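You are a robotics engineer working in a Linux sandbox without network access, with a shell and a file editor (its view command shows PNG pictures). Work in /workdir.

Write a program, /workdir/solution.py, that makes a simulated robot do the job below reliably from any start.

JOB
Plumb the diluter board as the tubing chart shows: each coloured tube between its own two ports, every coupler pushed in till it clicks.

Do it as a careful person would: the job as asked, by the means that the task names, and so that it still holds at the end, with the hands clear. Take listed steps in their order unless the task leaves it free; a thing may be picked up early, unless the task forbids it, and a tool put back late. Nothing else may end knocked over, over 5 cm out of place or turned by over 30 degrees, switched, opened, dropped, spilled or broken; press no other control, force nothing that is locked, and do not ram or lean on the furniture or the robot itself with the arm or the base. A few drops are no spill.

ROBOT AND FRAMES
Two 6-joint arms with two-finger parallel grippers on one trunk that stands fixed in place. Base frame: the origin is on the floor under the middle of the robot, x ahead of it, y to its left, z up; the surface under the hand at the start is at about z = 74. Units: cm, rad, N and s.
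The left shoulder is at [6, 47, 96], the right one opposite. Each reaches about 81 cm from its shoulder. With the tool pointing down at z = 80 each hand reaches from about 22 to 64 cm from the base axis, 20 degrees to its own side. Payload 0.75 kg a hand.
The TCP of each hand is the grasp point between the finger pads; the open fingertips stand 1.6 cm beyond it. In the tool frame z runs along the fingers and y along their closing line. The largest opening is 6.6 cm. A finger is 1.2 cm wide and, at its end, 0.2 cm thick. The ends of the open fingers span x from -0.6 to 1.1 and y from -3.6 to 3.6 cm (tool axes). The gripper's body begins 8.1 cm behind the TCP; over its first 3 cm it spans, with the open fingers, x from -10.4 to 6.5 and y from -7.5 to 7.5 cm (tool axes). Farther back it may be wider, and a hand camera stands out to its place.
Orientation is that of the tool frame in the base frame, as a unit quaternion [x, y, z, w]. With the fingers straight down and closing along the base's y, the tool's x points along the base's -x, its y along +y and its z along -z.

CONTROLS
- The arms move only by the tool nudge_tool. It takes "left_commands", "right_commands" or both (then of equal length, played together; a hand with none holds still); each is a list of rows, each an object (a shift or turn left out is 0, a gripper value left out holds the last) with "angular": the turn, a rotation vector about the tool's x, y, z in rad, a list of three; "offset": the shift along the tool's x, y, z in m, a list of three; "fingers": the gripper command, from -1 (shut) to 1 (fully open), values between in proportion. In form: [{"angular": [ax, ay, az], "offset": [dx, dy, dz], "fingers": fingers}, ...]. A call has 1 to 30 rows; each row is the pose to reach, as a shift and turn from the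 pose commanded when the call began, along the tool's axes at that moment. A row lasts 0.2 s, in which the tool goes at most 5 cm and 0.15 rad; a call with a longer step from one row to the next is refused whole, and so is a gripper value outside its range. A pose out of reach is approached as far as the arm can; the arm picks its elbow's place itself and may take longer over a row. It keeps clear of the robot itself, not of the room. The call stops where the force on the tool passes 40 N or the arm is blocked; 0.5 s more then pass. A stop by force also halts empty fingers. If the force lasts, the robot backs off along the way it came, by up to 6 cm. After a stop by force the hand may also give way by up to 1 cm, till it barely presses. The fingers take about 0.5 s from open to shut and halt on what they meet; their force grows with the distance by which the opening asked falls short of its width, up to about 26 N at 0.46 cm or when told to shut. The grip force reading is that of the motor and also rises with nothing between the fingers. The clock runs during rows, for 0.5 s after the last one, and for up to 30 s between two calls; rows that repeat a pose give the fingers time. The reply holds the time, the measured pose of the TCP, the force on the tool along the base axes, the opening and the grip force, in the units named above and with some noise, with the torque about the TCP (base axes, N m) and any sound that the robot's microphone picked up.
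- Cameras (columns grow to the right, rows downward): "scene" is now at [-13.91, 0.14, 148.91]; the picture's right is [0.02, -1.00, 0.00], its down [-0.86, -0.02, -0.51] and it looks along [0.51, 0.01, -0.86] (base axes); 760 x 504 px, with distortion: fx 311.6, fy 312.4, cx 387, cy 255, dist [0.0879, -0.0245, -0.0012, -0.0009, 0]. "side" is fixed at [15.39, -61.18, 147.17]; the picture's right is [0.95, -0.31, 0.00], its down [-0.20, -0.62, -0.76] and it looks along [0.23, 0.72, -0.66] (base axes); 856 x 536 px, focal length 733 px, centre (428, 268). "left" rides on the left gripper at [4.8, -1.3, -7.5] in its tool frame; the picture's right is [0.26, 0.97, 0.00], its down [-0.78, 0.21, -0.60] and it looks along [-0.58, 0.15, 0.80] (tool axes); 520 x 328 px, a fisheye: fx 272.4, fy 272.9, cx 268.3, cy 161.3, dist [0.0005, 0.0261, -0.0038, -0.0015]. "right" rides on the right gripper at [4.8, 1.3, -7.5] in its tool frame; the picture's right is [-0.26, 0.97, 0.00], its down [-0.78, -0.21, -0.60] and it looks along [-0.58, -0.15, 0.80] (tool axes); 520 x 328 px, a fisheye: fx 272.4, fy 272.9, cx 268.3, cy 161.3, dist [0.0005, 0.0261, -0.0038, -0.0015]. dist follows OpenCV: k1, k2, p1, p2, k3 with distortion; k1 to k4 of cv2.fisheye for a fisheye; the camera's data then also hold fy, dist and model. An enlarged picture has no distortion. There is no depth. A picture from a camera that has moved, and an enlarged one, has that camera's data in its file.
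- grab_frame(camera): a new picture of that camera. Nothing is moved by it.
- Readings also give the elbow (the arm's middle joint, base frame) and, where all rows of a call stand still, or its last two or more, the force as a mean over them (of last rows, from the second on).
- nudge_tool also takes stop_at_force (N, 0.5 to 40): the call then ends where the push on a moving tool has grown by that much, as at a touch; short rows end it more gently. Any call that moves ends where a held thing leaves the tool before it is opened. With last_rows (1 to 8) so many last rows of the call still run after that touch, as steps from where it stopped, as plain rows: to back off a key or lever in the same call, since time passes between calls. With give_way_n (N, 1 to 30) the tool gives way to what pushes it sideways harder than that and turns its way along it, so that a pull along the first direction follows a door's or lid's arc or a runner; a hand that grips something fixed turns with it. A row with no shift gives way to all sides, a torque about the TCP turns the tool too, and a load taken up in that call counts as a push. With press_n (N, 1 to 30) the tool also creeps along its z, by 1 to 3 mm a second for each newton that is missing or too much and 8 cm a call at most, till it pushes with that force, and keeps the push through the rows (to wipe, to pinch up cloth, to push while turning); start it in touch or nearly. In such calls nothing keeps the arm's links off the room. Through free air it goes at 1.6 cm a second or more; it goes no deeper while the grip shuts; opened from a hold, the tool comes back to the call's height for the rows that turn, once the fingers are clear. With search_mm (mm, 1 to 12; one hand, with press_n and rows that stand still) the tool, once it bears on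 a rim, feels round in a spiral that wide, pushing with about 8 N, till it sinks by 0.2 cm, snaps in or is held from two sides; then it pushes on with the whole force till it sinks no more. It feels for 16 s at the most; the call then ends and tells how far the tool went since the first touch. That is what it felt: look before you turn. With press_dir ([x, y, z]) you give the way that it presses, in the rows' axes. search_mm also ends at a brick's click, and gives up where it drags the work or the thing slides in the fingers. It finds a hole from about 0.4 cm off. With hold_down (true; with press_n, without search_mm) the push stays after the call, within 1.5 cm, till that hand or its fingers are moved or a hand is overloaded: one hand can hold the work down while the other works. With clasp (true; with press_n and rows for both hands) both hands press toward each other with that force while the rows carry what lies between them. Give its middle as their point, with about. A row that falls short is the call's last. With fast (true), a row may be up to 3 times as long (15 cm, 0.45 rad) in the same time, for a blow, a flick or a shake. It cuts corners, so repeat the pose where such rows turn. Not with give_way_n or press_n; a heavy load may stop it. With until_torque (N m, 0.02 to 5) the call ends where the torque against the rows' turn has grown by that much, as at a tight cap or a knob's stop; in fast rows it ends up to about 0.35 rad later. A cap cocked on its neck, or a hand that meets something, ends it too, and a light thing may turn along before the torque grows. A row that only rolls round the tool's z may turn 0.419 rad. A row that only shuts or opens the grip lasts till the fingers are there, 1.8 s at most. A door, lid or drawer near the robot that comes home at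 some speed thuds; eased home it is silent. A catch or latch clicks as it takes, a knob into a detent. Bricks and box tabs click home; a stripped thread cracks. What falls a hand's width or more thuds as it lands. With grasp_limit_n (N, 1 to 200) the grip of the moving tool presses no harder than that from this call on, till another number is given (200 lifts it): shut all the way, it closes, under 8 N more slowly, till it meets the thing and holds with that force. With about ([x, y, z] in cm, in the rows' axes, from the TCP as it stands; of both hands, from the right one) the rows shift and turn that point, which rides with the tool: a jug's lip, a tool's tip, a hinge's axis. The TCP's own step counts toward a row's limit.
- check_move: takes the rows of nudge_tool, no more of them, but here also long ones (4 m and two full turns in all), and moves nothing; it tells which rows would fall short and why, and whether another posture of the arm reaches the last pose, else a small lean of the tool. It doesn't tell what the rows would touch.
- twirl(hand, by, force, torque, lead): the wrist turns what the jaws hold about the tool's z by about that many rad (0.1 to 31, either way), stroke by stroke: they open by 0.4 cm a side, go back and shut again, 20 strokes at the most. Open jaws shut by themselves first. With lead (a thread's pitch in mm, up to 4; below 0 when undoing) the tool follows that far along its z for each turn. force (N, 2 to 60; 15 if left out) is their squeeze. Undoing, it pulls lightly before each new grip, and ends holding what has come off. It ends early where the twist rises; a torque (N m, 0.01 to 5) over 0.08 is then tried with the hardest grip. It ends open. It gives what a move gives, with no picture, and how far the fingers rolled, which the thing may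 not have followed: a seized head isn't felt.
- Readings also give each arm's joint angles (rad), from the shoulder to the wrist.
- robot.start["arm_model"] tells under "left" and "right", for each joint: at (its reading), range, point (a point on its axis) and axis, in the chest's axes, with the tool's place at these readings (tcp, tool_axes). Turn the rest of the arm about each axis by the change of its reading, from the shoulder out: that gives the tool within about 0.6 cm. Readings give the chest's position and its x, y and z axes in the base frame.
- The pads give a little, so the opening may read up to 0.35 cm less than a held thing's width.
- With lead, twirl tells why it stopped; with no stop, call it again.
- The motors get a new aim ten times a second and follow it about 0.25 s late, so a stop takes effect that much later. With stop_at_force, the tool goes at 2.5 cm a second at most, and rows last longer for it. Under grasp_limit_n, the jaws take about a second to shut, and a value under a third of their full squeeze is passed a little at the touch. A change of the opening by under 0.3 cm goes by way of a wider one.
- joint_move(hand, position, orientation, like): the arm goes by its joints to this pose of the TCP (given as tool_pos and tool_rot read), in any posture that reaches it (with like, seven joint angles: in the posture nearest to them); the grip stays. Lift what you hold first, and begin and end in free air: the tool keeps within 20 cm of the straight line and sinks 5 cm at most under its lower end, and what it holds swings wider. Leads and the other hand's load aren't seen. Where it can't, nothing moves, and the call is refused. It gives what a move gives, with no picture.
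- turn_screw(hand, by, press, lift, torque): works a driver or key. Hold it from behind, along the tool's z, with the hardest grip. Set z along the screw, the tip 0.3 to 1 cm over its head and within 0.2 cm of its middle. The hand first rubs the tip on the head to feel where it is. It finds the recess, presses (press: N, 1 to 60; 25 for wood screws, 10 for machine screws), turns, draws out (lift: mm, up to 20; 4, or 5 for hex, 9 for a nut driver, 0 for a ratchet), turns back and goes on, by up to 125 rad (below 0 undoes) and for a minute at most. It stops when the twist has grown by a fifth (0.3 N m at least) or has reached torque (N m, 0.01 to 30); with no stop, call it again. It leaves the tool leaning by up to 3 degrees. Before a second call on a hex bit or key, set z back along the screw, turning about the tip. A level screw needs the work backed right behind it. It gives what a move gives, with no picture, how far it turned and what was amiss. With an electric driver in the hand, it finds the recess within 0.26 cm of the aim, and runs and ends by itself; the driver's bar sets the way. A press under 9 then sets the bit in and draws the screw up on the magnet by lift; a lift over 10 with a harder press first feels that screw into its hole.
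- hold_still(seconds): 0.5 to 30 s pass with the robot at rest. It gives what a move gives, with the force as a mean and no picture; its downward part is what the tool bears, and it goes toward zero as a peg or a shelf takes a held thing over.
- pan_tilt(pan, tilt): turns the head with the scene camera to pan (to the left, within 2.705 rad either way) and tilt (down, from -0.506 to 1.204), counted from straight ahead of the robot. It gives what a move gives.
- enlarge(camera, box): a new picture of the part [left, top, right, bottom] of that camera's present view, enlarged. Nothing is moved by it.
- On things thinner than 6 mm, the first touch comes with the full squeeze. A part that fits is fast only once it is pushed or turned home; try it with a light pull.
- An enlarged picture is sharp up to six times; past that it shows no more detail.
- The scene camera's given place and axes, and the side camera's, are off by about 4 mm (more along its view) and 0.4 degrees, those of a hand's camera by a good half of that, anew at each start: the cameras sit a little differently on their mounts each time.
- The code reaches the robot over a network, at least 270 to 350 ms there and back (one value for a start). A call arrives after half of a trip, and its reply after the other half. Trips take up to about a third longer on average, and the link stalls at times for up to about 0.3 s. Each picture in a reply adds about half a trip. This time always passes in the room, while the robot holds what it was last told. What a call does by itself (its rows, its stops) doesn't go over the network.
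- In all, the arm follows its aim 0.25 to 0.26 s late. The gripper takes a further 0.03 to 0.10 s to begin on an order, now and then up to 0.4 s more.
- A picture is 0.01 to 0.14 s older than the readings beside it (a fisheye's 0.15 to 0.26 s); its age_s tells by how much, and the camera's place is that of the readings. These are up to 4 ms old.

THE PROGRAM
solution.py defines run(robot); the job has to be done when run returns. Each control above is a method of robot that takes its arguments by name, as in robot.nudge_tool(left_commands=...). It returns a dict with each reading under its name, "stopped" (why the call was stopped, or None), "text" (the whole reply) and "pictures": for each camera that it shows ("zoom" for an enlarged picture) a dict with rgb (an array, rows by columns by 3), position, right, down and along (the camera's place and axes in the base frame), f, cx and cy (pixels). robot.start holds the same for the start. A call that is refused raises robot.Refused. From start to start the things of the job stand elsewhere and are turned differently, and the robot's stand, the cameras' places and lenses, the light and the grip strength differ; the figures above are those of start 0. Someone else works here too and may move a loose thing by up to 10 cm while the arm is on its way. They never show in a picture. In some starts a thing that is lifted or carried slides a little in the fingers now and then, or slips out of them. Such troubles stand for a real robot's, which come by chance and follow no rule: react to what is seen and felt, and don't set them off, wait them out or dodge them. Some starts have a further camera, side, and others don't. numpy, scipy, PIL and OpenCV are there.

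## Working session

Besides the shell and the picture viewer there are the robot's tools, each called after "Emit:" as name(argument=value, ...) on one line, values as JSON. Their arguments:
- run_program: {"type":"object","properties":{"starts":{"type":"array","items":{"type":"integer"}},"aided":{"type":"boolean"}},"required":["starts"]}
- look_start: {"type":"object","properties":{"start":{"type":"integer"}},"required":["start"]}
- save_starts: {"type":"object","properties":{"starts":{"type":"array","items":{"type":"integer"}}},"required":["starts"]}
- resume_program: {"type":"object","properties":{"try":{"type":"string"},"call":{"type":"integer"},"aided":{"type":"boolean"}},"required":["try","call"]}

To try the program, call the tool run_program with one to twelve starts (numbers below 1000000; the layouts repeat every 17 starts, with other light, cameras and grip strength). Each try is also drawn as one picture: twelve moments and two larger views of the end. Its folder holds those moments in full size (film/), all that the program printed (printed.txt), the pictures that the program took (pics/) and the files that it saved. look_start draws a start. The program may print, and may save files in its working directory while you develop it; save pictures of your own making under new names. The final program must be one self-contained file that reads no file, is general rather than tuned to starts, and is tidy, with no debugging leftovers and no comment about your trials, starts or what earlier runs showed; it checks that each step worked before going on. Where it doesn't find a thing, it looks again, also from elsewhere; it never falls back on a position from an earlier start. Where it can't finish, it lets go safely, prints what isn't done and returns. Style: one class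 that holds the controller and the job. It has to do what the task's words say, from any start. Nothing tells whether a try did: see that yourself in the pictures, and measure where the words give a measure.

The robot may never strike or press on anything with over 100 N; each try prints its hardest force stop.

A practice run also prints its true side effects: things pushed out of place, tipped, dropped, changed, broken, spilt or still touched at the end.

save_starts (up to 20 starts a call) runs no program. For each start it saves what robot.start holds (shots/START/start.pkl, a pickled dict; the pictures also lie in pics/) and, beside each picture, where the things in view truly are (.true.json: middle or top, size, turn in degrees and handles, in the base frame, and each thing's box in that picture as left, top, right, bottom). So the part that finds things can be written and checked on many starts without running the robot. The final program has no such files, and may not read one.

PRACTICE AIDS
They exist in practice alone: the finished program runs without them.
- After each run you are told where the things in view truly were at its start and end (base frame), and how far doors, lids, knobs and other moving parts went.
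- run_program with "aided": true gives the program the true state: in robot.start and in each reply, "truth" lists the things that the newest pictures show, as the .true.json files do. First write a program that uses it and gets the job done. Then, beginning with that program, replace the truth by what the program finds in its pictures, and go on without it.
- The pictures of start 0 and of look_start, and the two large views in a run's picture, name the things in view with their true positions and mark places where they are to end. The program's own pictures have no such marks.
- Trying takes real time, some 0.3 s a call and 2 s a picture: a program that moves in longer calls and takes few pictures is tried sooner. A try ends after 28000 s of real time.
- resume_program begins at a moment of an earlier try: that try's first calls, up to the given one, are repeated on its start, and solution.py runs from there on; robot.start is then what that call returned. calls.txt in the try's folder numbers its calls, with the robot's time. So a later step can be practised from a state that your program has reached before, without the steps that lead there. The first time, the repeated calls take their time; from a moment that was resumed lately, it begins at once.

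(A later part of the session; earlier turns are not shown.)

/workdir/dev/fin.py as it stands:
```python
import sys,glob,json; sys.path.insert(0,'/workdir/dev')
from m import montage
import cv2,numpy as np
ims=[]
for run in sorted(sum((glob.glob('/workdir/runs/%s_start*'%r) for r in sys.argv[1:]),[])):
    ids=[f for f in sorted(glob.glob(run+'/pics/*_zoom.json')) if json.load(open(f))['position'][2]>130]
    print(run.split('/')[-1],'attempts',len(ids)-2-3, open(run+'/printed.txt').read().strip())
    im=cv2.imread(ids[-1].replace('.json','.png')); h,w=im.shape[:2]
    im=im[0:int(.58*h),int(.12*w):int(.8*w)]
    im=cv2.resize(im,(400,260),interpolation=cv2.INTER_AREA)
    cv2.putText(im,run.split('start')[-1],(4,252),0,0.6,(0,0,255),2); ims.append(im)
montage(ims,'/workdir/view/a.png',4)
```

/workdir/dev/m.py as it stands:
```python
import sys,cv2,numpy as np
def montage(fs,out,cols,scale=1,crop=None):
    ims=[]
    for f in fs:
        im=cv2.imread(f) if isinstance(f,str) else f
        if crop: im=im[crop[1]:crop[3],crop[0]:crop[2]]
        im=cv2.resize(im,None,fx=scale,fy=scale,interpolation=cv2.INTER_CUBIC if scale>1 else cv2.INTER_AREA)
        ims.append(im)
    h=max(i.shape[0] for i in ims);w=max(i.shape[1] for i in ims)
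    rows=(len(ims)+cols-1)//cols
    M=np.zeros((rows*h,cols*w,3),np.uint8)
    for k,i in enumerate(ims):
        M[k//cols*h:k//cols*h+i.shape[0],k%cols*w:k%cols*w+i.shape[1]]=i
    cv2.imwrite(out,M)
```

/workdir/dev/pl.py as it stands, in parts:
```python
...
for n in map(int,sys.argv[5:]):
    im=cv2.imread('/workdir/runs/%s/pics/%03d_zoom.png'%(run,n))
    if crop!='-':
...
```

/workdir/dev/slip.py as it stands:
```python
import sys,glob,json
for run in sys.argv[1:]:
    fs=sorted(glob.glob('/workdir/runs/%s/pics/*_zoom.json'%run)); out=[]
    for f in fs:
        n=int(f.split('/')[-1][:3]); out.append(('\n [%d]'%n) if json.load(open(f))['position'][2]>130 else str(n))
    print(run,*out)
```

Emit:
run_program(starts=[425011,425012,425013,425014,425015,425016,62840,190573,538861,771294,308417,864052])

```text
start 425011: the program ran to its end; ended at 922 s after 384 calls; force stops 0; side effects: none; picture: runs/047_start425011/film.png
truly, at the start (base frame, cm): black tube middle [42.4, -10.1, 74.3]; black coupler middle [46.1, 8.5, 74.7], turned -10.0 degrees; black coupler middle [38.4, -28.7, 74.7], turned -11.0 degrees; blue tube middle [30.2, -10.3, 74.3]; blue coupler middle [32.4, 4.6, 74.7], turned -9.0 degrees; blue coupler middle [27.8, -25.1, 74.7], turned -9.0 degrees; green tube middle [35.9, 1.3, 74.4]; green coupler middle [35.2, 14.8, 74.7], turned 2.0 degrees; green coupler middle [36.3, -12.2, 74.7], turned 2.0 degrees; red tube middle [39.3, -8.3, 74.4]; red coupler middle [41.1, 4.1, 74.7], turned -9.0 degrees; red coupler middle [37.3, -20.6, 74.7], turned -9.0 degrees; yellow tube middle [44.3, 3.9, 74.7]; yellow coupler middle [42.4, 16.3, 74.7], turned 6.0 degrees; yellow coupler middle [46.3, -8.4, 74.7],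 turned 3.0 degrees
truly, at the end (base frame, cm): black tube middle [56.1, -6.7, 87.2]; black coupler middle [51.6, 3.5, 78.7], turned 20.0 degrees; black coupler middle [59.2, -18.0, 78.7], turned -78.0 degrees; blue tube middle [59.9, 13.2, 86.4]; blue coupler middle [59.2, 20.0, 78.7], turned -55.0 degrees; blue coupler middle [60.8, 7.0, 78.7], turned 158.0 degrees; green tube middle [56.6, -4.3, 85.9]; green coupler middle [51.6, -3.0, 78.8], turned -52.0 degrees; green coupler middle [60.8, -5.0, 78.7], turned -160.0 degrees; red tube middle [52.4, 16.0, 85.5]; red coupler middle [52.8, 20.0, 78.7], turned -65.0 degrees; red coupler middle [51.6, 13.0, 78.7], turned -148.0 degrees; yellow tube middle [52.7, -15.0, 85.5]; yellow coupler middle [51.6, -11.0, 78.7], turned -19.0 degrees; yellow coupler middle [52.8, -18.0, 78.7], turned -125.0 degrees; thumb nut middle [46.7, -52.8, 82.8], turned -90.0 degrees
A yellow coupler slipped out of the fingers; looking for it again.
A yellow coupler slipped out of the fingers; looking for it again.
All ten couplers clicked home.

start 425012: the program ran to its end; ended at 811 s after 348 calls; force stops 0; side effects: none; picture: runs/047_start425012/film.png
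truly, at the start (base frame, cm): black tube middle [29.5, -7.5, 74.3]; black coupler middle [28.4, 11.5, 74.7], turned 3.0 degrees; black coupler middle [30.2, -26.5, 74.7], turned 3.0 degrees; blue tube middle [33.7, -1.9, 74.3]; blue coupler middle [32.8, 13.1, 74.7], turned 3.0 degrees; blue coupler middle [34.4, -16.9, 74.7], turned 3.0 degrees; green tube middle [37.0, 3.9, 74.4]; green coupler middle [36.9, 17.4, 74.7], turned 0.0 degrees; green coupler middle [36.9, -9.6, 74.7], turned 0.0 degrees; red tube middle [43.4, -11.3, 74.4]; red coupler middle [40.6, 0.8, 74.7], turned 13.0 degrees; red coupler middle [46.2, -23.5, 74.7], turned 13.0 degrees; yellow tube middle [43.9, 7.7, 74.4]; yellow coupler middle [43.0, 20.1, 74.7], turned 4.0 degrees; yellow coupler middle [44.7, -4.8, 74.7], turned 4.0 degrees
truly, at the end (base frame, cm): black tube middle [55.6, -6.9, 87.2]; black coupler middle [51.6, 3.5, 78.7], turned 72.0 degrees; black coupler middle [59.2, -18.0, 78.7], turned -92.0 degrees; blue tube middle [60.1, 13.0, 86.3]; blue coupler middle [59.2, 20.0, 78.7], turned -46.0 degrees; blue coupler middle [60.8, 7.0, 78.7], turned 156.0 degrees; green tube middle [56.4, -4.1, 85.9]; green coupler middle [51.6, -2.9, 78.7], turned -58.0 degrees; green coupler middle [60.8, -5.0, 78.7], turned -113.0 degrees; red tube middle [52.4, 16.0, 85.5]; red coupler middle [52.8, 20.0, 78.7], turned -69.0 degrees; red coupler middle [51.6, 13.0, 78.7], turned -134.0 degrees; yellow tube middle [52.3, -14.0, 85.5]; yellow coupler middle [51.6, -10.9, 78.7], turned -75.0 degrees; yellow coupler middle [52.8, -18.0, 78.7], turned -25.0 degrees; thumb nut middle [46.7, -52.8, 82.8], turned -90.0 degrees
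All ten couplers clicked home.

start 425013: the program ran to its end; ended at 863 s after 377 calls; force stops 0; side effects: none; picture: runs/047_start425013/film.png
truly, at the start (base frame, cm): black tube middle [29.0, -18.6, 74.3]; black coupler middle [23.9, -0.3, 74.7], turned 14.0 degrees; black coupler middle [34.1, -36.9, 74.7], turned 15.0 degrees; blue tube middle [28.8, -15.6, 74.6]; blue coupler middle [29.7, -0.7, 74.7], turned 1.0 degrees; blue coupler middle [25.6, -30.2, 74.7], turned -22.0 degrees; green tube middle [32.4, 1.4, 74.4]; green coupler middle [32.5, 14.9, 74.7], turned 1.0 degrees; green coupler middle [31.3, -12.0, 74.7], turned -5.0 degrees; red tube middle [34.2, -9.0, 74.4]; red coupler middle [34.5, 3.5, 74.7], turned -1.0 degrees; red coupler middle [33.2, -21.5, 74.7], turned -6.0 degrees; yellow tube middle [40.7, -10.4, 74.4]; yellow coupler middle [40.3, 2.1, 74.7], turned 1.0 degrees; yellow coupler middle [40.8, -22.9, 74.7], turned 1.0 degrees; crusted mirror middle [52.5, -50.0, 76.0], turned -90.0 degrees
truly, at the end (base frame, cm): black tube middle [50.5, -16.9, 87.1]; black coupler middle [46.6, -6.5, 78.7], turned 144.0 degrees; black coupler middle [54.2, -28.0, 78.7], turned -70.0 degrees; blue tube middle [55.1, 3.8, 86.4]; blue coupler middle [54.2, 10.0, 78.7], turned 72.0 degrees; blue coupler middle [55.8, -3.0, 78.7], turned -80.0 degrees; green tube middle [51.4, -14.1, 85.9]; green coupler middle [46.6, -13.0, 78.7], turned -52.0 degrees; green coupler middle [55.8, -15.0, 78.7], turned -103.0 degrees; red tube middle [47.5, 6.1, 85.5]; red coupler middle [47.8, 10.0, 78.7], turned -72.0 degrees; red coupler middle [46.6, 3.0, 78.7], turned -138.0 degrees; yellow tube middle [47.5, -23.9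, 85.5]; yellow coupler middle [46.6, -21.0, 78.7], turned 35.0 degrees; yellow coupler middle [47.8, -28.0, 78.7], turned -118.0 degrees; thumb nut middle [41.7, -62.8, 82.8], turned -90.0 degrees
All ten couplers clicked home.

start 425014: the program ran to its end; ended at 951 s after 427 calls; force stops 0; side effects: none; picture: runs/047_start425014/film.png
truly, at the start (base frame, cm): black tube middle [24.1, -5.1, 74.3]; black coupler middle [23.4, 13.9, 74.7], turned 2.0 degrees; black coupler middle [24.6, -24.1, 74.7], turned 2.0 degrees; blue tube middle [28.8, -8.4, 74.3]; blue coupler middle [29.2, 6.6, 74.7], turned -2.0 degrees; blue coupler middle [28.2, -23.4, 74.7], turned -2.0 degrees; green tube middle [32.0, 4.2, 74.4]; green coupler middle [33.3, 17.6, 74.7], turned -6.0 degrees; green coupler middle [30.5, -9.2, 74.7], turned -6.0 degrees; red tube middle [33.6, -4.7, 74.4]; red coupler middle [34.8, 7.8, 74.7], turned -6.0 degrees; red coupler middle [32.3, -17.1, 74.7], turned -6.0 degrees; yellow tube middle [39.8, -7.9, 74.4]; yellow coupler middle [38.9, 4.5, 74.7], turned 4.0 degrees; yellow coupler middle [40.6, -20.4, 74.7], turned 4.0 degrees; crusted mirror middle [52.5, -45.0, 76.0], turned -90.0 degrees
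truly, at the end (base frame, cm): black tube middle [50.7, -11.9, 87.3]; black coupler middle [46.6, -1.5, 78.7], turned 7.0 degrees; black coupler middle [54.2, -23.0, 78.7], turned -81.0 degrees; blue tube middle [55.0, 8.2, 86.4]; blue coupler middle [54.2, 15.0, 78.7], turned -53.0 degrees; blue coupler middle [55.8, 2.0, 78.7], turned 169.0 degrees; green tube middle [51.3, -9.3, 85.9]; green coupler middle [46.6, -8.0, 78.7], turned -65.0 degrees; green coupler middle [55.8, -10.0, 78.7], turned -77.0 degrees; red tube middle [47.4, 11.0, 85.5]; red coupler middle [47.8, 15.0, 78.7], turned -74.0 degrees; red coupler middle [46.6, 8.0, 78.7], turned -111.0 degrees; yellow tube middle [47.3, -18.9, 85.5]; yellow coupler middle [46.6, -16.0, 78.7], turned -52.0 degrees; yellow coupler middle [47.8, -23.0, 78.7], turned -45.0 degrees; thumb nut middle [41.7, -57.8, 82.8], turned -90.0 degrees
All ten couplers clicked home.

start 425015: the program ran to its end; ended at 888 s after 376 calls; force stops 0; side effects: none; picture: runs/047_start425015/film.png
truly, at the start (base frame, cm): black tube middle [29.4, -0.1, 74.3]; black coupler middle [31.1, 18.8, 74.7], turned -6.0 degrees; black coupler middle [27.4, -19.0, 74.7], turned -6.0 degrees; blue tube middle [33.6, -7.1, 74.3]; blue coupler middle [32.3, 7.9, 74.7], turned 4.0 degrees; blue coupler middle [34.5, -22.0, 74.7], turned 4.0 degrees; green tube middle [36.4, 4.2, 74.4]; green coupler middle [35.4, 17.7, 74.7], turned 4.0 degrees; green coupler middle [37.2, -9.3, 74.7], turned 4.0 degrees; red tube middle [41.0, -3.5, 74.4]; red coupler middle [41.0, 8.9, 74.7], turned -1.0 degrees; red coupler middle [40.8, -16.0, 74.7], turned -1.0 degrees; yellow tube middle [44.1, 13.4, 74.4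]; yellow coupler middle [42.3, 25.7, 74.7], turned 7.0 degrees; yellow coupler middle [45.6, 1.0, 74.7], turned 7.0 degrees
truly, at the end (base frame, cm): black tube middle [55.8, -6.8, 87.2]; black coupler middle [51.6, 3.5, 78.7], turned 61.0 degrees; black coupler middle [59.2, -18.0, 78.7], turned -89.0 degrees; blue tube middle [60.1, 13.1, 86.3]; blue coupler middle [59.2, 20.0, 78.7], turned -47.0 degrees; blue coupler middle [60.7, 7.0, 78.7], turned 157.0 degrees; green tube middle [56.6, -4.0, 85.9]; green coupler middle [51.6, -2.9, 78.7], turned -53.0 degrees; green coupler middle [60.8, -5.0, 78.7], turned -112.0 degrees; red tube middle [52.4, 16.0, 85.5]; red coupler middle [52.8, 20.0, 78.7], turned -67.0 degrees; red coupler middle [51.6, 13.0, 78.7], turned -118.0 degrees; yellow tube middle [52.6, -13.9, 85.5]; yellow coupler middle [51.6, -11.0, 78.7], turned -13.0 degrees; yellow coupler middle [52.8, -18.0, 78.7], turned -69.0 degrees; thumb nut middle [46.7, -52.8, 82.8], turned -90.0 degrees
All ten couplers clicked home.

start 425016: the program ran to its end; ended at 806 s after 360 calls; force stops 0; side effects: none; picture: runs/047_start425016/film.png
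truly, at the start (base frame, cm): black tube middle [24.7, -4.0, 74.3]; black coupler middle [24.5, 15.0, 74.7], turned 0.0 degrees; black coupler middle [24.5, -23.0, 74.7], turned 0.0 degrees; blue tube middle [27.7, -13.7, 74.3]; blue coupler middle [27.2, 1.3, 74.7], turned 1.0 degrees; blue coupler middle [27.9, -28.7, 74.7], turned 1.0 degrees; green tube middle [30.2, 2.7, 74.4]; green coupler middle [28.7, 16.1, 74.7], turned 6.0 degrees; green coupler middle [31.4, -10.8, 74.7], turned 6.0 degrees; red tube middle [36.5, -9.3, 74.4]; red coupler middle [34.3, 3.0, 74.7], turned 10.0 degrees; red coupler middle [38.6, -21.6, 74.7], turned 10.0 degrees; yellow tube middle [38.7, 3.6, 74.4]; yellow coupler middle [38.8, 16.1, 74.7], turned -1.0 degrees; yellow coupler middle [38.4, -8.9, 74.7], turned -1.0 degrees; crusted mirror middle [52.5, -45.0, 76.0], turned -90.0 degrees
truly, at the end (base frame, cm): black tube middle [50.6, -12.0, 87.2]; black coupler middle [46.6, -1.5, 78.7], turned -8.0 degrees; black coupler middle [54.2, -23.0, 78.7], turned -30.0 degrees; blue tube middle [55.2, 8.7, 86.4]; blue coupler middle [54.2, 15.0, 78.7], turned -26.0 degrees; blue coupler middle [55.8, 2.0, 78.7], turned -71.0 degrees; green tube middle [51.6, -9.2, 85.9]; green coupler middle [46.6, -8.0, 78.7], turned -68.0 degrees; green coupler middle [55.8, -10.0, 78.7], turned -124.0 degrees; red tube middle [47.3, 11.0, 85.5]; red coupler middle [47.8, 15.0, 78.7], turned -79.0 degrees; red coupler middle [46.6, 8.0, 78.7], turned -149.0 degrees; yellow tube middle [47.3, -18.9, 85.5]; yellow coupler middle [46.6, -15.9, 78.7], turned -13.0 degrees; yellow coupler middle [47.8, -23.0, 78.7], turned -45.0 degrees; thumb nut middle [41.7, -57.8, 82.8], turned -90.0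 degrees
All ten couplers clicked home.

start 62840: the program ran to its end; ended at 975 s after 409 calls; force stops 0; side effects: none; picture: runs/047_start62840/film.png
truly, at the start (base frame, cm): black tube middle [28.6, -6.7, 74.3]; black coupler middle [29.2, 12.3, 74.7], turned -2.0 degrees; black coupler middle [27.7, -25.7, 74.7], turned -2.0 degrees; blue tube middle [35.2, -12.6, 74.3]; blue coupler middle [32.5, 2.2, 74.7], turned 10.0 degrees; blue coupler middle [37.7, -27.4, 74.7], turned 10.0 degrees; green tube middle [40.6, 6.8, 74.4]; green coupler middle [44.3, 19.8, 74.7], turned -17.0 degrees; green coupler middle [36.6, -6.1, 74.7], turned -16.0 degrees; red tube middle [40.9, -7.4, 74.6]; red coupler middle [36.4, 4.3, 74.7], turned 9.0 degrees; red coupler middle [44.8, -19.3, 74.7], turned 17.0 degrees; yellow tube middle [43.2, 0.1, 74.6]; yellow coupler middle [40.1, 12.2, 74.7], turned 3.0 degrees; yellow coupler middle [46.0, -12.1, 74.7], turned 13.0 degrees
truly, at the end (base frame, cm): black tube middle [55.7, -11.9, 87.2]; black coupler middle [51.6, -1.5, 78.7], turned 79.0 degrees; black coupler middle [59.2, -23.0, 78.7], turned -90.0 degrees; blue tube middle [60.1, 8.0, 86.3]; blue coupler middle [59.2, 15.0, 78.7], turned -49.0 degrees; blue coupler middle [60.8, 2.0, 78.7], turned 149.0 degrees; green tube middle [57.3, -8.1, 85.3]; green coupler middle [60.8, -10.0, 78.7], turned 90.0 degrees; green coupler middle [51.6, -8.0, 78.7], turned -78.0 degrees; red tube middle [52.6, 10.9, 85.5]; red coupler middle [52.8, 15.0, 78.7], turned -66.0 degrees; red coupler middle [51.6, 8.0, 78.7], turned -139.0 degrees; yellow tube middle [52.4, -18.9, 85.5]; yellow coupler middle [51.6, -16.0, 78.7], turned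 -61.0 degrees; yellow coupler middle [52.8, -23.0, 78.7], turned -52.0 degrees; thumb nut middle [46.7, -57.8, 82.8], turned -90.0 degrees
A yellow coupler slipped out of the fingers; looking for it again.
All ten couplers clicked home.

start 190573: the program ran to its end; ended at 786 s after 328 calls; force stops 0; side effects: none; picture: runs/047_start190573/film.png
truly, at the start (base frame, cm): black tube middle [28.6, 7.2, 74.3]; black coupler middle [28.1, 26.2, 74.7], turned 1.0 degrees; black coupler middle [28.7, -11.8, 74.7], turned 1.0 degrees; blue tube middle [32.4, -4.2, 74.3]; blue coupler middle [33.8, 10.8, 74.7], turned -6.0 degrees; blue coupler middle [30.8, -19.1, 74.7], turned -6.0 degrees; green tube middle [38.1, 10.2, 74.4]; green coupler middle [38.8, 23.6, 74.7], turned -4.0 degrees; green coupler middle [37.2, -3.3, 74.7], turned -4.0 degrees; red tube middle [43.8, -13.6, 74.4]; red coupler middle [42.3, -1.2, 74.7], turned 9.0 degrees; red coupler middle [43.7, -26.1, 74.7], turned -4.0 degrees; yellow tube middle [40.6, -2.6, 74.4]; yellow coupler middle [43.8, 9.5, 74.7], turned -15.0 degrees; yellow coupler middle [37.3, -14.6, 74.7], turned -15.0 degrees; crusted mirror middle [57.5, -40.0, 76.0], turned -90.0 degrees
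truly, at the end (base frame, cm): black tube middle [55.7, -7.2, 87.2]; black coupler middle [51.6, 3.5, 78.7], turned -53.0 degrees; black coupler middle [59.2, -18.0, 78.7], turned -101.0 degrees; blue tube middle [60.1, 13.1, 86.4]; blue coupler middle [59.2, 20.0, 78.7], turned -57.0 degrees; blue coupler middle [60.8, 7.0, 78.7], turned 163.0 degrees; green tube middle [56.8, -4.1, 85.8]; green coupler middle [51.6, -3.0, 78.7], turned -54.0 degrees; green coupler middle [60.8, -5.0, 78.7], turned -131.0 degrees; red tube middle [52.4, 16.0, 85.5]; red coupler middle [52.8, 20.0, 78.7], turned -67.0 degrees; red coupler middle [51.6, 13.0, 78.7], turned -103.0 degrees; yellow tube middle [52.5, -13.9, 85.5]; yellow coupler middle [51.6, -11.0, 78.7], turned 12.0 degrees; yellow coupler middle [52.8, -18.0, 78.7], turned -67.0 degrees; thumb nut middle [46.7, -52.8, 82.8], turned -90.0 degrees
All ten couplers clicked home.

start 538861: the program ran to its end; ended at 747 s after 328 calls; force stops 0; side effects: none; picture: runs/047_start538861/film.png
truly, at the start (base frame, cm): black tube middle [29.5, -7.5, 74.3]; black coupler middle [28.4, 11.5, 74.7], turned 3.0 degrees; black coupler middle [30.2, -26.5, 74.7], turned 3.0 degrees; blue tube middle [33.7, -1.9, 74.3]; blue coupler middle [32.8, 13.0, 74.7], turned 3.0 degrees; blue coupler middle [34.4, -16.9, 74.7], turned 3.0 degrees; green tube middle [37.0, 3.9, 74.4]; green coupler middle [36.9, 17.4, 74.7], turned 0.0 degrees; green coupler middle [36.9, -9.6, 74.7], turned 0.0 degrees; red tube middle [43.4, -11.4, 74.4]; red coupler middle [40.6, 0.8, 74.7], turned 13.0 degrees; red coupler middle [46.2, -23.6, 74.7], turned 13.0 degrees; yellow tube middle [43.9, 7.7, 74.4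]; yellow coupler middle [43.0, 20.1, 74.7], turned 4.0 degrees; yellow coupler middle [44.7, -4.8, 74.7], turned 4.0 degrees
truly, at the end (base frame, cm): black tube middle [55.7, -6.9, 87.2]; black coupler middle [51.6, 3.5, 78.7], turned 64.0 degrees; black coupler middle [59.2, -18.0, 78.7], turned -92.0 degrees; blue tube middle [60.3, 13.0, 86.3]; blue coupler middle [59.2, 20.0, 78.7], turned -47.0 degrees; blue coupler middle [60.8, 7.0, 78.7], turned 154.0 degrees; green tube middle [56.5, -4.2, 85.9]; green coupler middle [51.6, -3.0, 78.7], turned -56.0 degrees; green coupler middle [60.8, -5.1, 78.7], turned -118.0 degrees; red tube middle [52.5, 16.0, 85.5]; red coupler middle [52.8, 20.0, 78.7], turned -64.0 degrees; red coupler middle [51.6, 13.0, 78.7], turned -146.0 degrees; yellow tube middle [52.5, -14.0, 85.5]; yellow coupler middle [51.6, -11.0, 78.7], turned -27.0 degrees; yellow coupler middle [52.8, -18.0, 78.7], turned -70.0 degrees; thumb nut middle [46.7, -52.8, 82.8], turned -90.0 degrees
All ten couplers clicked home.

start 771294: the program ran to its end; ended at 1068 s after 442 calls; force stops 0; side effects: none; picture: runs/047_start771294/film.png
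truly, at the start (base frame, cm): black tube middle [23.4, -1.1, 74.3]; black coupler middle [23.7, 17.9, 74.7], turned -1.0 degrees; black coupler middle [22.8, -20.1, 74.7], turned -1.0 degrees; blue tube middle [29.0, -3.5, 74.3]; blue coupler middle [27.3, 11.4, 74.7], turned 6.0 degrees; blue coupler middle [30.4, -18.4, 74.7], turned 6.0 degrees; green tube middle [30.2, 5.9, 74.4]; green coupler middle [28.1, 19.2, 74.7], turned 9.0 degrees; green coupler middle [32.1, -7.5, 74.7], turned 9.0 degrees; red tube middle [36.5, -5.4, 74.4]; red coupler middle [35.4, 7.1, 74.7], turned 5.0 degrees; red coupler middle [37.5, -17.8, 74.7], turned 5.0 degrees; yellow tube middle [40.1, 8.3, 74.4]; yellow coupler middle [41.4, 20.7, 74.7], turned -7.0 degrees; yellow coupler middle [38.6, -4.1, 74.7], turned -7.0 degrees; tubing chart middle [70.1, -10.0, 87.3], turned -90.0 degrees
truly, at the end (base frame, cm): black tube middle [50.8, -6.9, 87.2]; black coupler middle [46.6, 3.5, 78.7], turned 61.0 degrees; black coupler middle [54.2, -18.0, 78.7], turned -78.0 degrees; blue tube middle [54.9, 13.1, 86.3]; blue coupler middle [54.2, 20.0, 78.7], turned -13.0 degrees; blue coupler middle [55.8, 7.0, 78.7], turned 128.0 degrees; green tube middle [51.9, -4.5, 85.8]; green coupler middle [55.8, -5.0, 78.7], turned -47.0 degrees; green coupler middle [46.6, -3.0, 78.7], turned -69.0 degrees; red tube middle [47.5, 15.9, 85.5]; red coupler middle [47.8, 20.0, 78.7], turned -79.0 degrees; red coupler middle [46.6, 12.9, 78.7], turned -135.0 degrees; yellow tube middle [47.4, -13.9, 85.5]; yellow coupler middle [46.6, -11.0, 78.7], turned -16.0 degrees; yellow coupler middle [47.8, -18.0, 78.7], turned -60.0 degrees; thumb nut middle [41.7, -52.8, 82.8], turned -90.0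 degrees
All ten couplers clicked home.

start 308417: the program ran to its end; ended at 766 s after 327 calls; force stops 0; side effects: none; picture: runs/047_start308417/film.png
truly, at the start (base frame, cm): black tube middle [28.6, 7.2, 74.3]; black coupler middle [28.1, 26.2, 74.7], turned 1.0 degrees; black coupler middle [28.7, -11.8, 74.7], turned 1.0 degrees; blue tube middle [32.4, -4.2, 74.3]; blue coupler middle [33.8, 10.8, 74.7], turned -6.0 degrees; blue coupler middle [30.8, -19.1, 74.7], turned -6.0 degrees; green tube middle [38.1, 10.2, 74.4]; green coupler middle [38.8, 23.6, 74.7], turned -4.0 degrees; green coupler middle [37.2, -3.3, 74.7], turned -4.0 degrees; red tube middle [43.8, -13.6, 74.4]; red coupler middle [42.3, -1.2, 74.7], turned 9.0 degrees; red coupler middle [43.7, -26.1, 74.7], turned -4.0 degrees; yellow tube middle [40.6, -2.6, 74.4]; yellow coupler middle [43.8, 9.5, 74.7], turned -15.0 degrees; yellow coupler middle [37.3, -14.6, 74.7], turned -15.0 degrees
truly, at the end (base frame, cm): black tube middle [55.9, -7.0, 87.2]; black coupler middle [51.6, 3.5, 78.7], turned -5.0 degrees; black coupler middle [59.2, -18.0, 78.7], turned -88.0 degrees; blue tube middle [60.1, 13.2, 86.4]; blue coupler middle [59.2, 20.0, 78.7], turned -54.0 degrees; blue coupler middle [60.8, 7.0, 78.7], turned 163.0 degrees; green tube middle [56.8, -4.0, 85.8]; green coupler middle [51.6, -3.0, 78.7], turned -54.0 degrees; green coupler middle [60.8, -5.0, 78.7], turned -131.0 degrees; red tube middle [52.4, 16.0, 85.5]; red coupler middle [52.8, 20.0, 78.7], turned -67.0 degrees; red coupler middle [51.6, 13.0, 78.7], turned -104.0 degrees; yellow tube middle [52.3, -13.9, 85.5]; yellow coupler middle [51.6, -11.0, 78.7], turned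 -28.0 degrees; yellow coupler middle [52.8, -18.0, 78.7], turned -67.0 degrees; thumb nut middle [46.7, -52.8, 82.8], turned -90.0 degrees
All ten couplers clicked home.

start 864052: the program ran to its end; ended at 809 s after 354 calls; force stops 0; side effects: none; picture: runs/047_start864052/film.png
truly, at the start (base frame, cm): black tube middle [28.1, -2.3, 74.3]; black coupler middle [28.2, 16.7, 74.7], turned -1.0 degrees; black coupler middle [27.7, -21.3, 74.7], turned -1.0 degrees; blue tube middle [32.4, 2.4, 74.3]; blue coupler middle [32.6, 17.4, 74.7], turned -1.0 degrees; blue coupler middle [32.0, -12.6, 74.7], turned -1.0 degrees; green tube middle [39.5, 10.6, 74.4]; green coupler middle [41.3, 24.0, 74.7], turned -8.0 degrees; green coupler middle [37.4, -2.7, 74.7], turned -8.0 degrees; red tube middle [40.2, -7.5, 74.4]; red coupler middle [40.6, 4.9, 74.7], turned -2.0 degrees; red coupler middle [39.7, -20.0, 74.7], turned -2.0 degrees; yellow tube middle [44.6, 2.7, 74.4]; yellow coupler middle [44.7, 15.2, 74.7], turned 0.0 degrees; yellow coupler middle [44.5, -9.8, 74.7], turned 0.0 degrees
truly, at the end (base frame, cm): black tube middle [55.6, -6.8, 87.2]; black coupler middle [51.6, 3.5, 78.7], turned 105.0 degrees; black coupler middle [59.2, -18.0, 78.7], turned -100.0 degrees; blue tube middle [60.2, 13.1, 86.3]; blue coupler middle [59.2, 20.0, 78.7], turned -54.0 degrees; blue coupler middle [60.8, 7.0, 78.7], turned 171.0 degrees; green tube middle [56.5, -3.9, 85.9]; green coupler middle [51.6, -3.0, 78.7], turned -54.0 degrees; green coupler middle [60.8, -5.0, 78.7], turned -92.0 degrees; red tube middle [52.4, 16.0, 85.5]; red coupler middle [52.8, 20.0, 78.7], turned -63.0 degrees; red coupler middle [51.6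, 13.0, 78.7], turned -115.0 degrees; yellow tube middle [52.5, -14.0, 85.5]; yellow coupler middle [51.6, -11.0, 78.7], turned -22.0 degrees; yellow coupler middle [52.8, -18.0, 78.7], turned -75.0 degrees; thumb nut middle [46.7, -52.8, 82.8], turned -90.0 degrees
All ten couplers clicked home.
```

```bash
cd /workdir; python dev/slip.py 047_start425011 047_start62840 | cut -c1-60; python dev/fin.py 046 047 | grep -c "All ten"; python - <<'E'
import cv2
im=cv2.imread('view/a.png'); cv2.imwrite('view/fin47.png',cv2.resize(im,None,fx=0.85,fy=0.85,interpolation=cv2.INTER_AREA))
E
```

```text
047_start425011 
 [9] 
 [10] 14 15 21 22 
 [25] 30 32 36 42 
 [51] 55 57 61 63 69 72 78 84 86 88 
 [97] 101 103 105 109 111 115 118 
 [125] 129 131 136 139 143 145 148 150 152 
 [159] 163 165 167 170 174 179 184 189 191 193 
 [200] 203 205 207 212 214 216 218 
 [226] 229 234 236 239 242 245 248 250 
 [256] 260 262 264 
 [272] 276 278 280 
 [288] 291 293 297 301 304 309 311 
 [318] 321 323 326 329 332 335 339 342 344 
 [351] 355 357 360 
 [368] 371 373 375 377 381 383 387 390 
 [397] 401 403 407 410 414 419 422 424 
 [431] 
 [432] 
 [433]
047_start62840 
 [9] 
 [10] 15 16 23 24 
 [27] 32 35 37 41 
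 [49] 53 55 58 63 65 71 75 77 
 [86] 90 92 95 99 103 106 108 110 114 116 122 124 
 [132] 136 138 144 
 [151] 155 157 159 162 165 170 172 
 [180] 184 186 188 
 [195] 199 201 204 207 209 213 216 220 222 
 [229] 232 234 236 241 243 248 250 
 [258] 261 263 266 268 272 274 276 278 
 [285] 289 291 293 
 [300] 304 306 309 313 315 321 323 
 [331] 336 338 340 343 346 350 352 
 [360] 363 365 368 
 [375] 378 380 386 389 391 396 398 401 403 406 408 
 [416] 420 422 425 428 431 437 442 447 449 
 [455] 
 [456] 
 [457]
24
```

View /workdir/view/fin47.png

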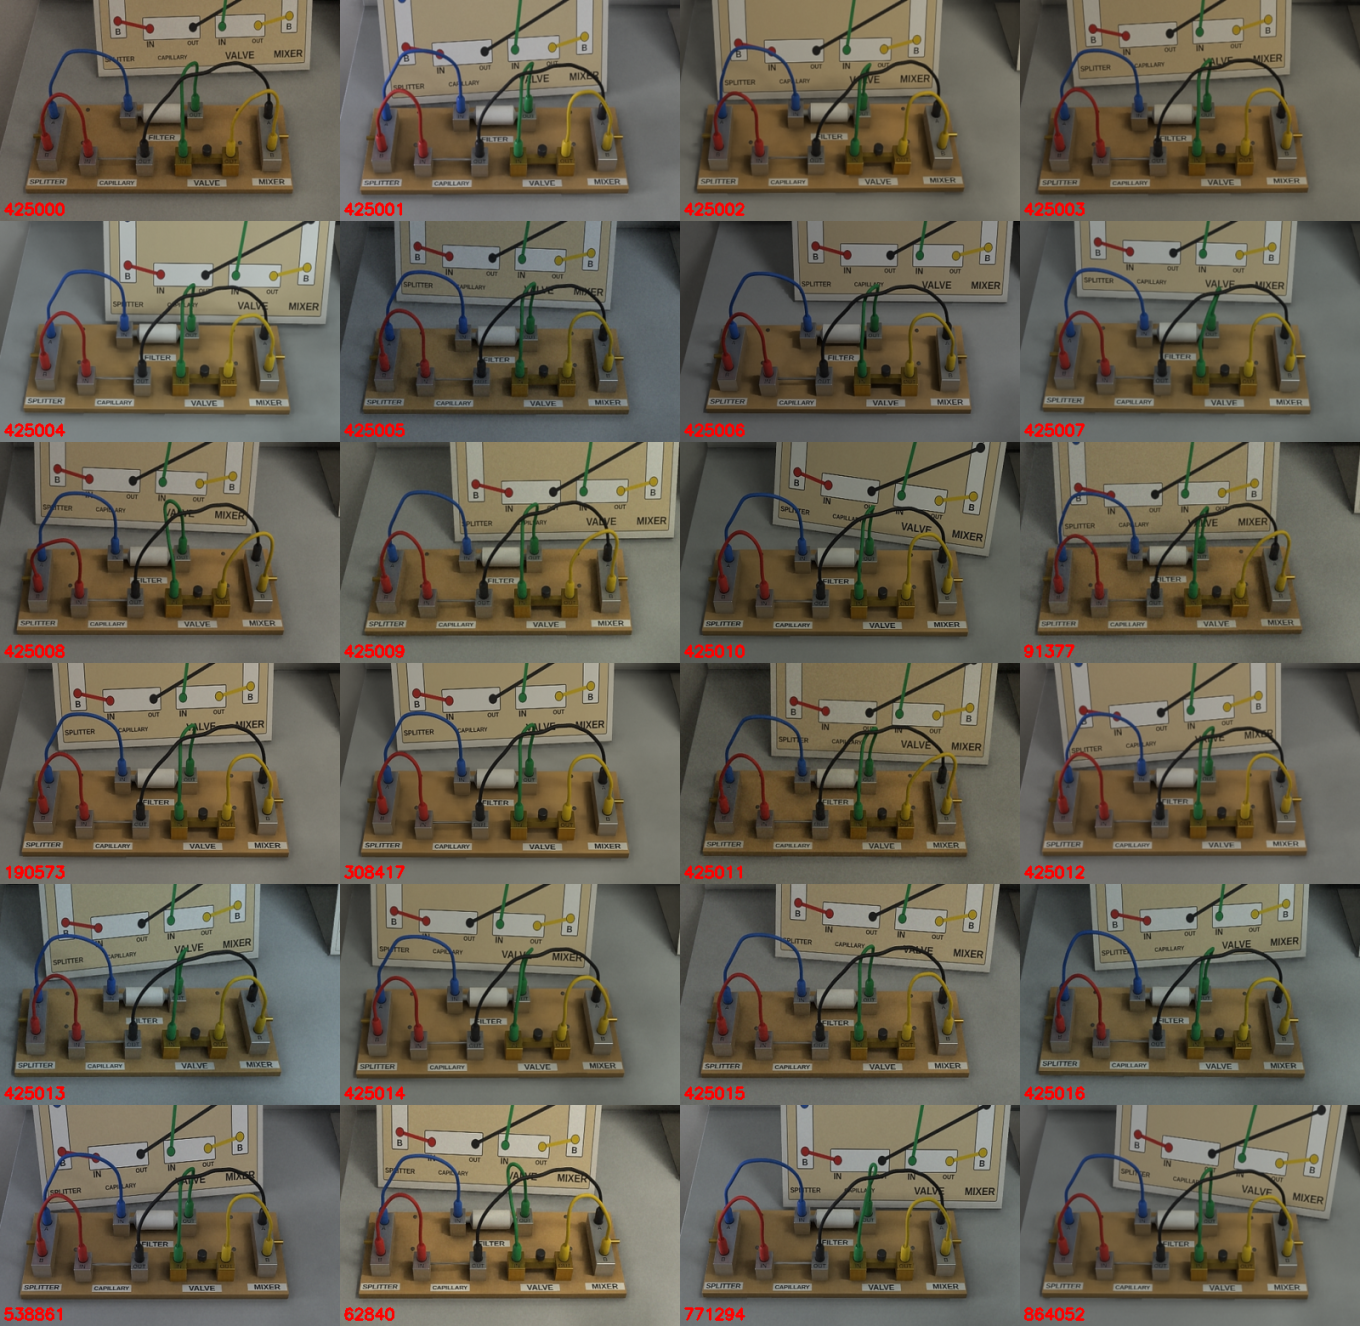

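```bash
cd /workdir; python - <<'E'
import sys; sys.path.insert(0,'dev')
from m import montage
import cv2
rows=[('046_start425000',219,230,238),('046_start425007',25,35,44),('047_start425011',256,264,272),('047_start425011',272,280,288),('047_start62840',285,293,300)]
ims=[]
for k in (1,2,3):
    for row in rows:
        im=cv2.imread('runs/%s/pics/%03d_zoom.png'%(row[0],row[k]))
        if k!=2: h,w=im.shape[:2]; im=im[int(.1*h):int(.95*h),int(.05*w):int(.9*w)]
        im=cv2.resize(im,None,fx=290/max(im.shape),fy=290/max(im.shape),interpolation=cv2.INTER_AREA)
        cv2.putText(im,'%s:%d'%(row[0][9:],row[k]),(4,16),0,0.55,(0,0,255),2); ims.append(im)
montage(ims,'view/a.png',5)
E
```

```text
(no output)
```

View /workdir/view/a.png

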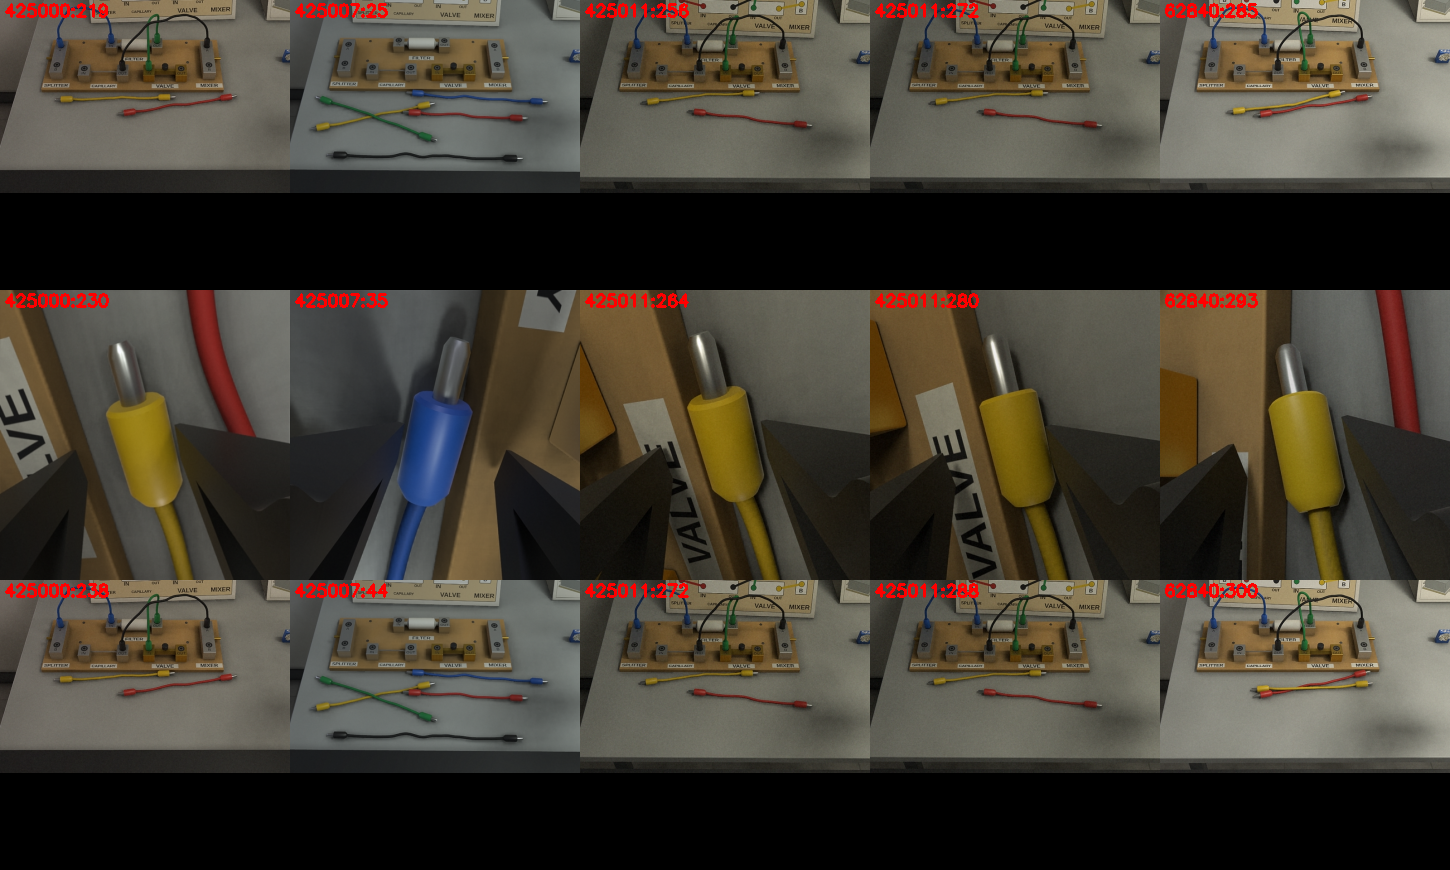

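```bash
cd /workdir; md5sum solution.py runs/046_start425000/solution.py runs/047_start864052/solution.py; grep -nE "print\(|open\(|imwrite|imread|pickle|truth|np\.(load|save)|time\.sleep" solution.py; echo ---; grep -nE "#" solution.py | grep -v -- "-----" | cut -c1-130; grep -nE "^class |^def run\(" solution.py
```

```text
fc0420dbeb78c5c5cda02458e10a2eea  solution.py
fc0420dbeb78c5c5cda02458e10a2eea  runs/046_start425000/solution.py
fc0420dbeb78c5c5cda02458e10a2eea  runs/047_start864052/solution.py
1832:            print(f"A {colour} coupler slipped out of the fingers; looking for it again.")
1875:            print("Nothing done: the board or its chart wasn't found.")
1885:                print(f"A step broke off: {trouble}")
1891:            print("Not plugged in: " + ", ".join(missing))
1893:            print("All ten couplers clicked home.")
---
21:# The board, in its own frame (x away from the robot, y to the left, z as in the base frame).
33:# The chart, in its own frame (the origin under the middle of its lower edge, x to its back).
35:CHART_FOOT = np.array([(-24.0, 11.35), (24.0, 11.35)])      # its lower corners, as if drawn on it
118:STIFFNESS = np.array([8e3, 21e3, 16e3, 13e3, 17e3, 2e3])        # N cm per rad
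119:PLAY = np.array([0.002, 0.013, 0.006, 0.006, 0.004, 0.002])     # each joint's lag from friction
316:# A coupler's profile, as (place along its axis, radius).
757:GRIP_ANGLE = np.radians(52)     # between the fingers and a coupler that is to be plugged in
759:NECK = 3.4                      # from a coupler's centre to where its tube can be gripped instead
762:STANDOFF = 0.65                 # of a tube's length: how far a loose end stands from an upright one
764:DECK_X, DECK_Z = 17.7, 84.1     # the arms keep out of what is behind and below this edge
765:TABLE_TOP = (-31, 11), (-42, 27.5)      # in the board's frame
766:OVERHANG = (-33, 11), (-42, 38)         # where a coloured end may hang; black is lost on the floor
767:BACK_AREA = (10, 22), (-22, 29)         # behind the board, clear of the things on its right
769:# The board's parts, as (x from, x to, y from, y to, top).
945:BACK_ROW_COST = 5.0             # for a first coupler there: the other may get stuck on the board
946:BLOCKED_FORCE = 12.0            # N, upward on a hand that has landed on something
947:TRIES_PER_TUBE = (11, 16, 20)   # after the first, second and last round of the tubes
950:class Plumber:
1896:def run(robot):
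```

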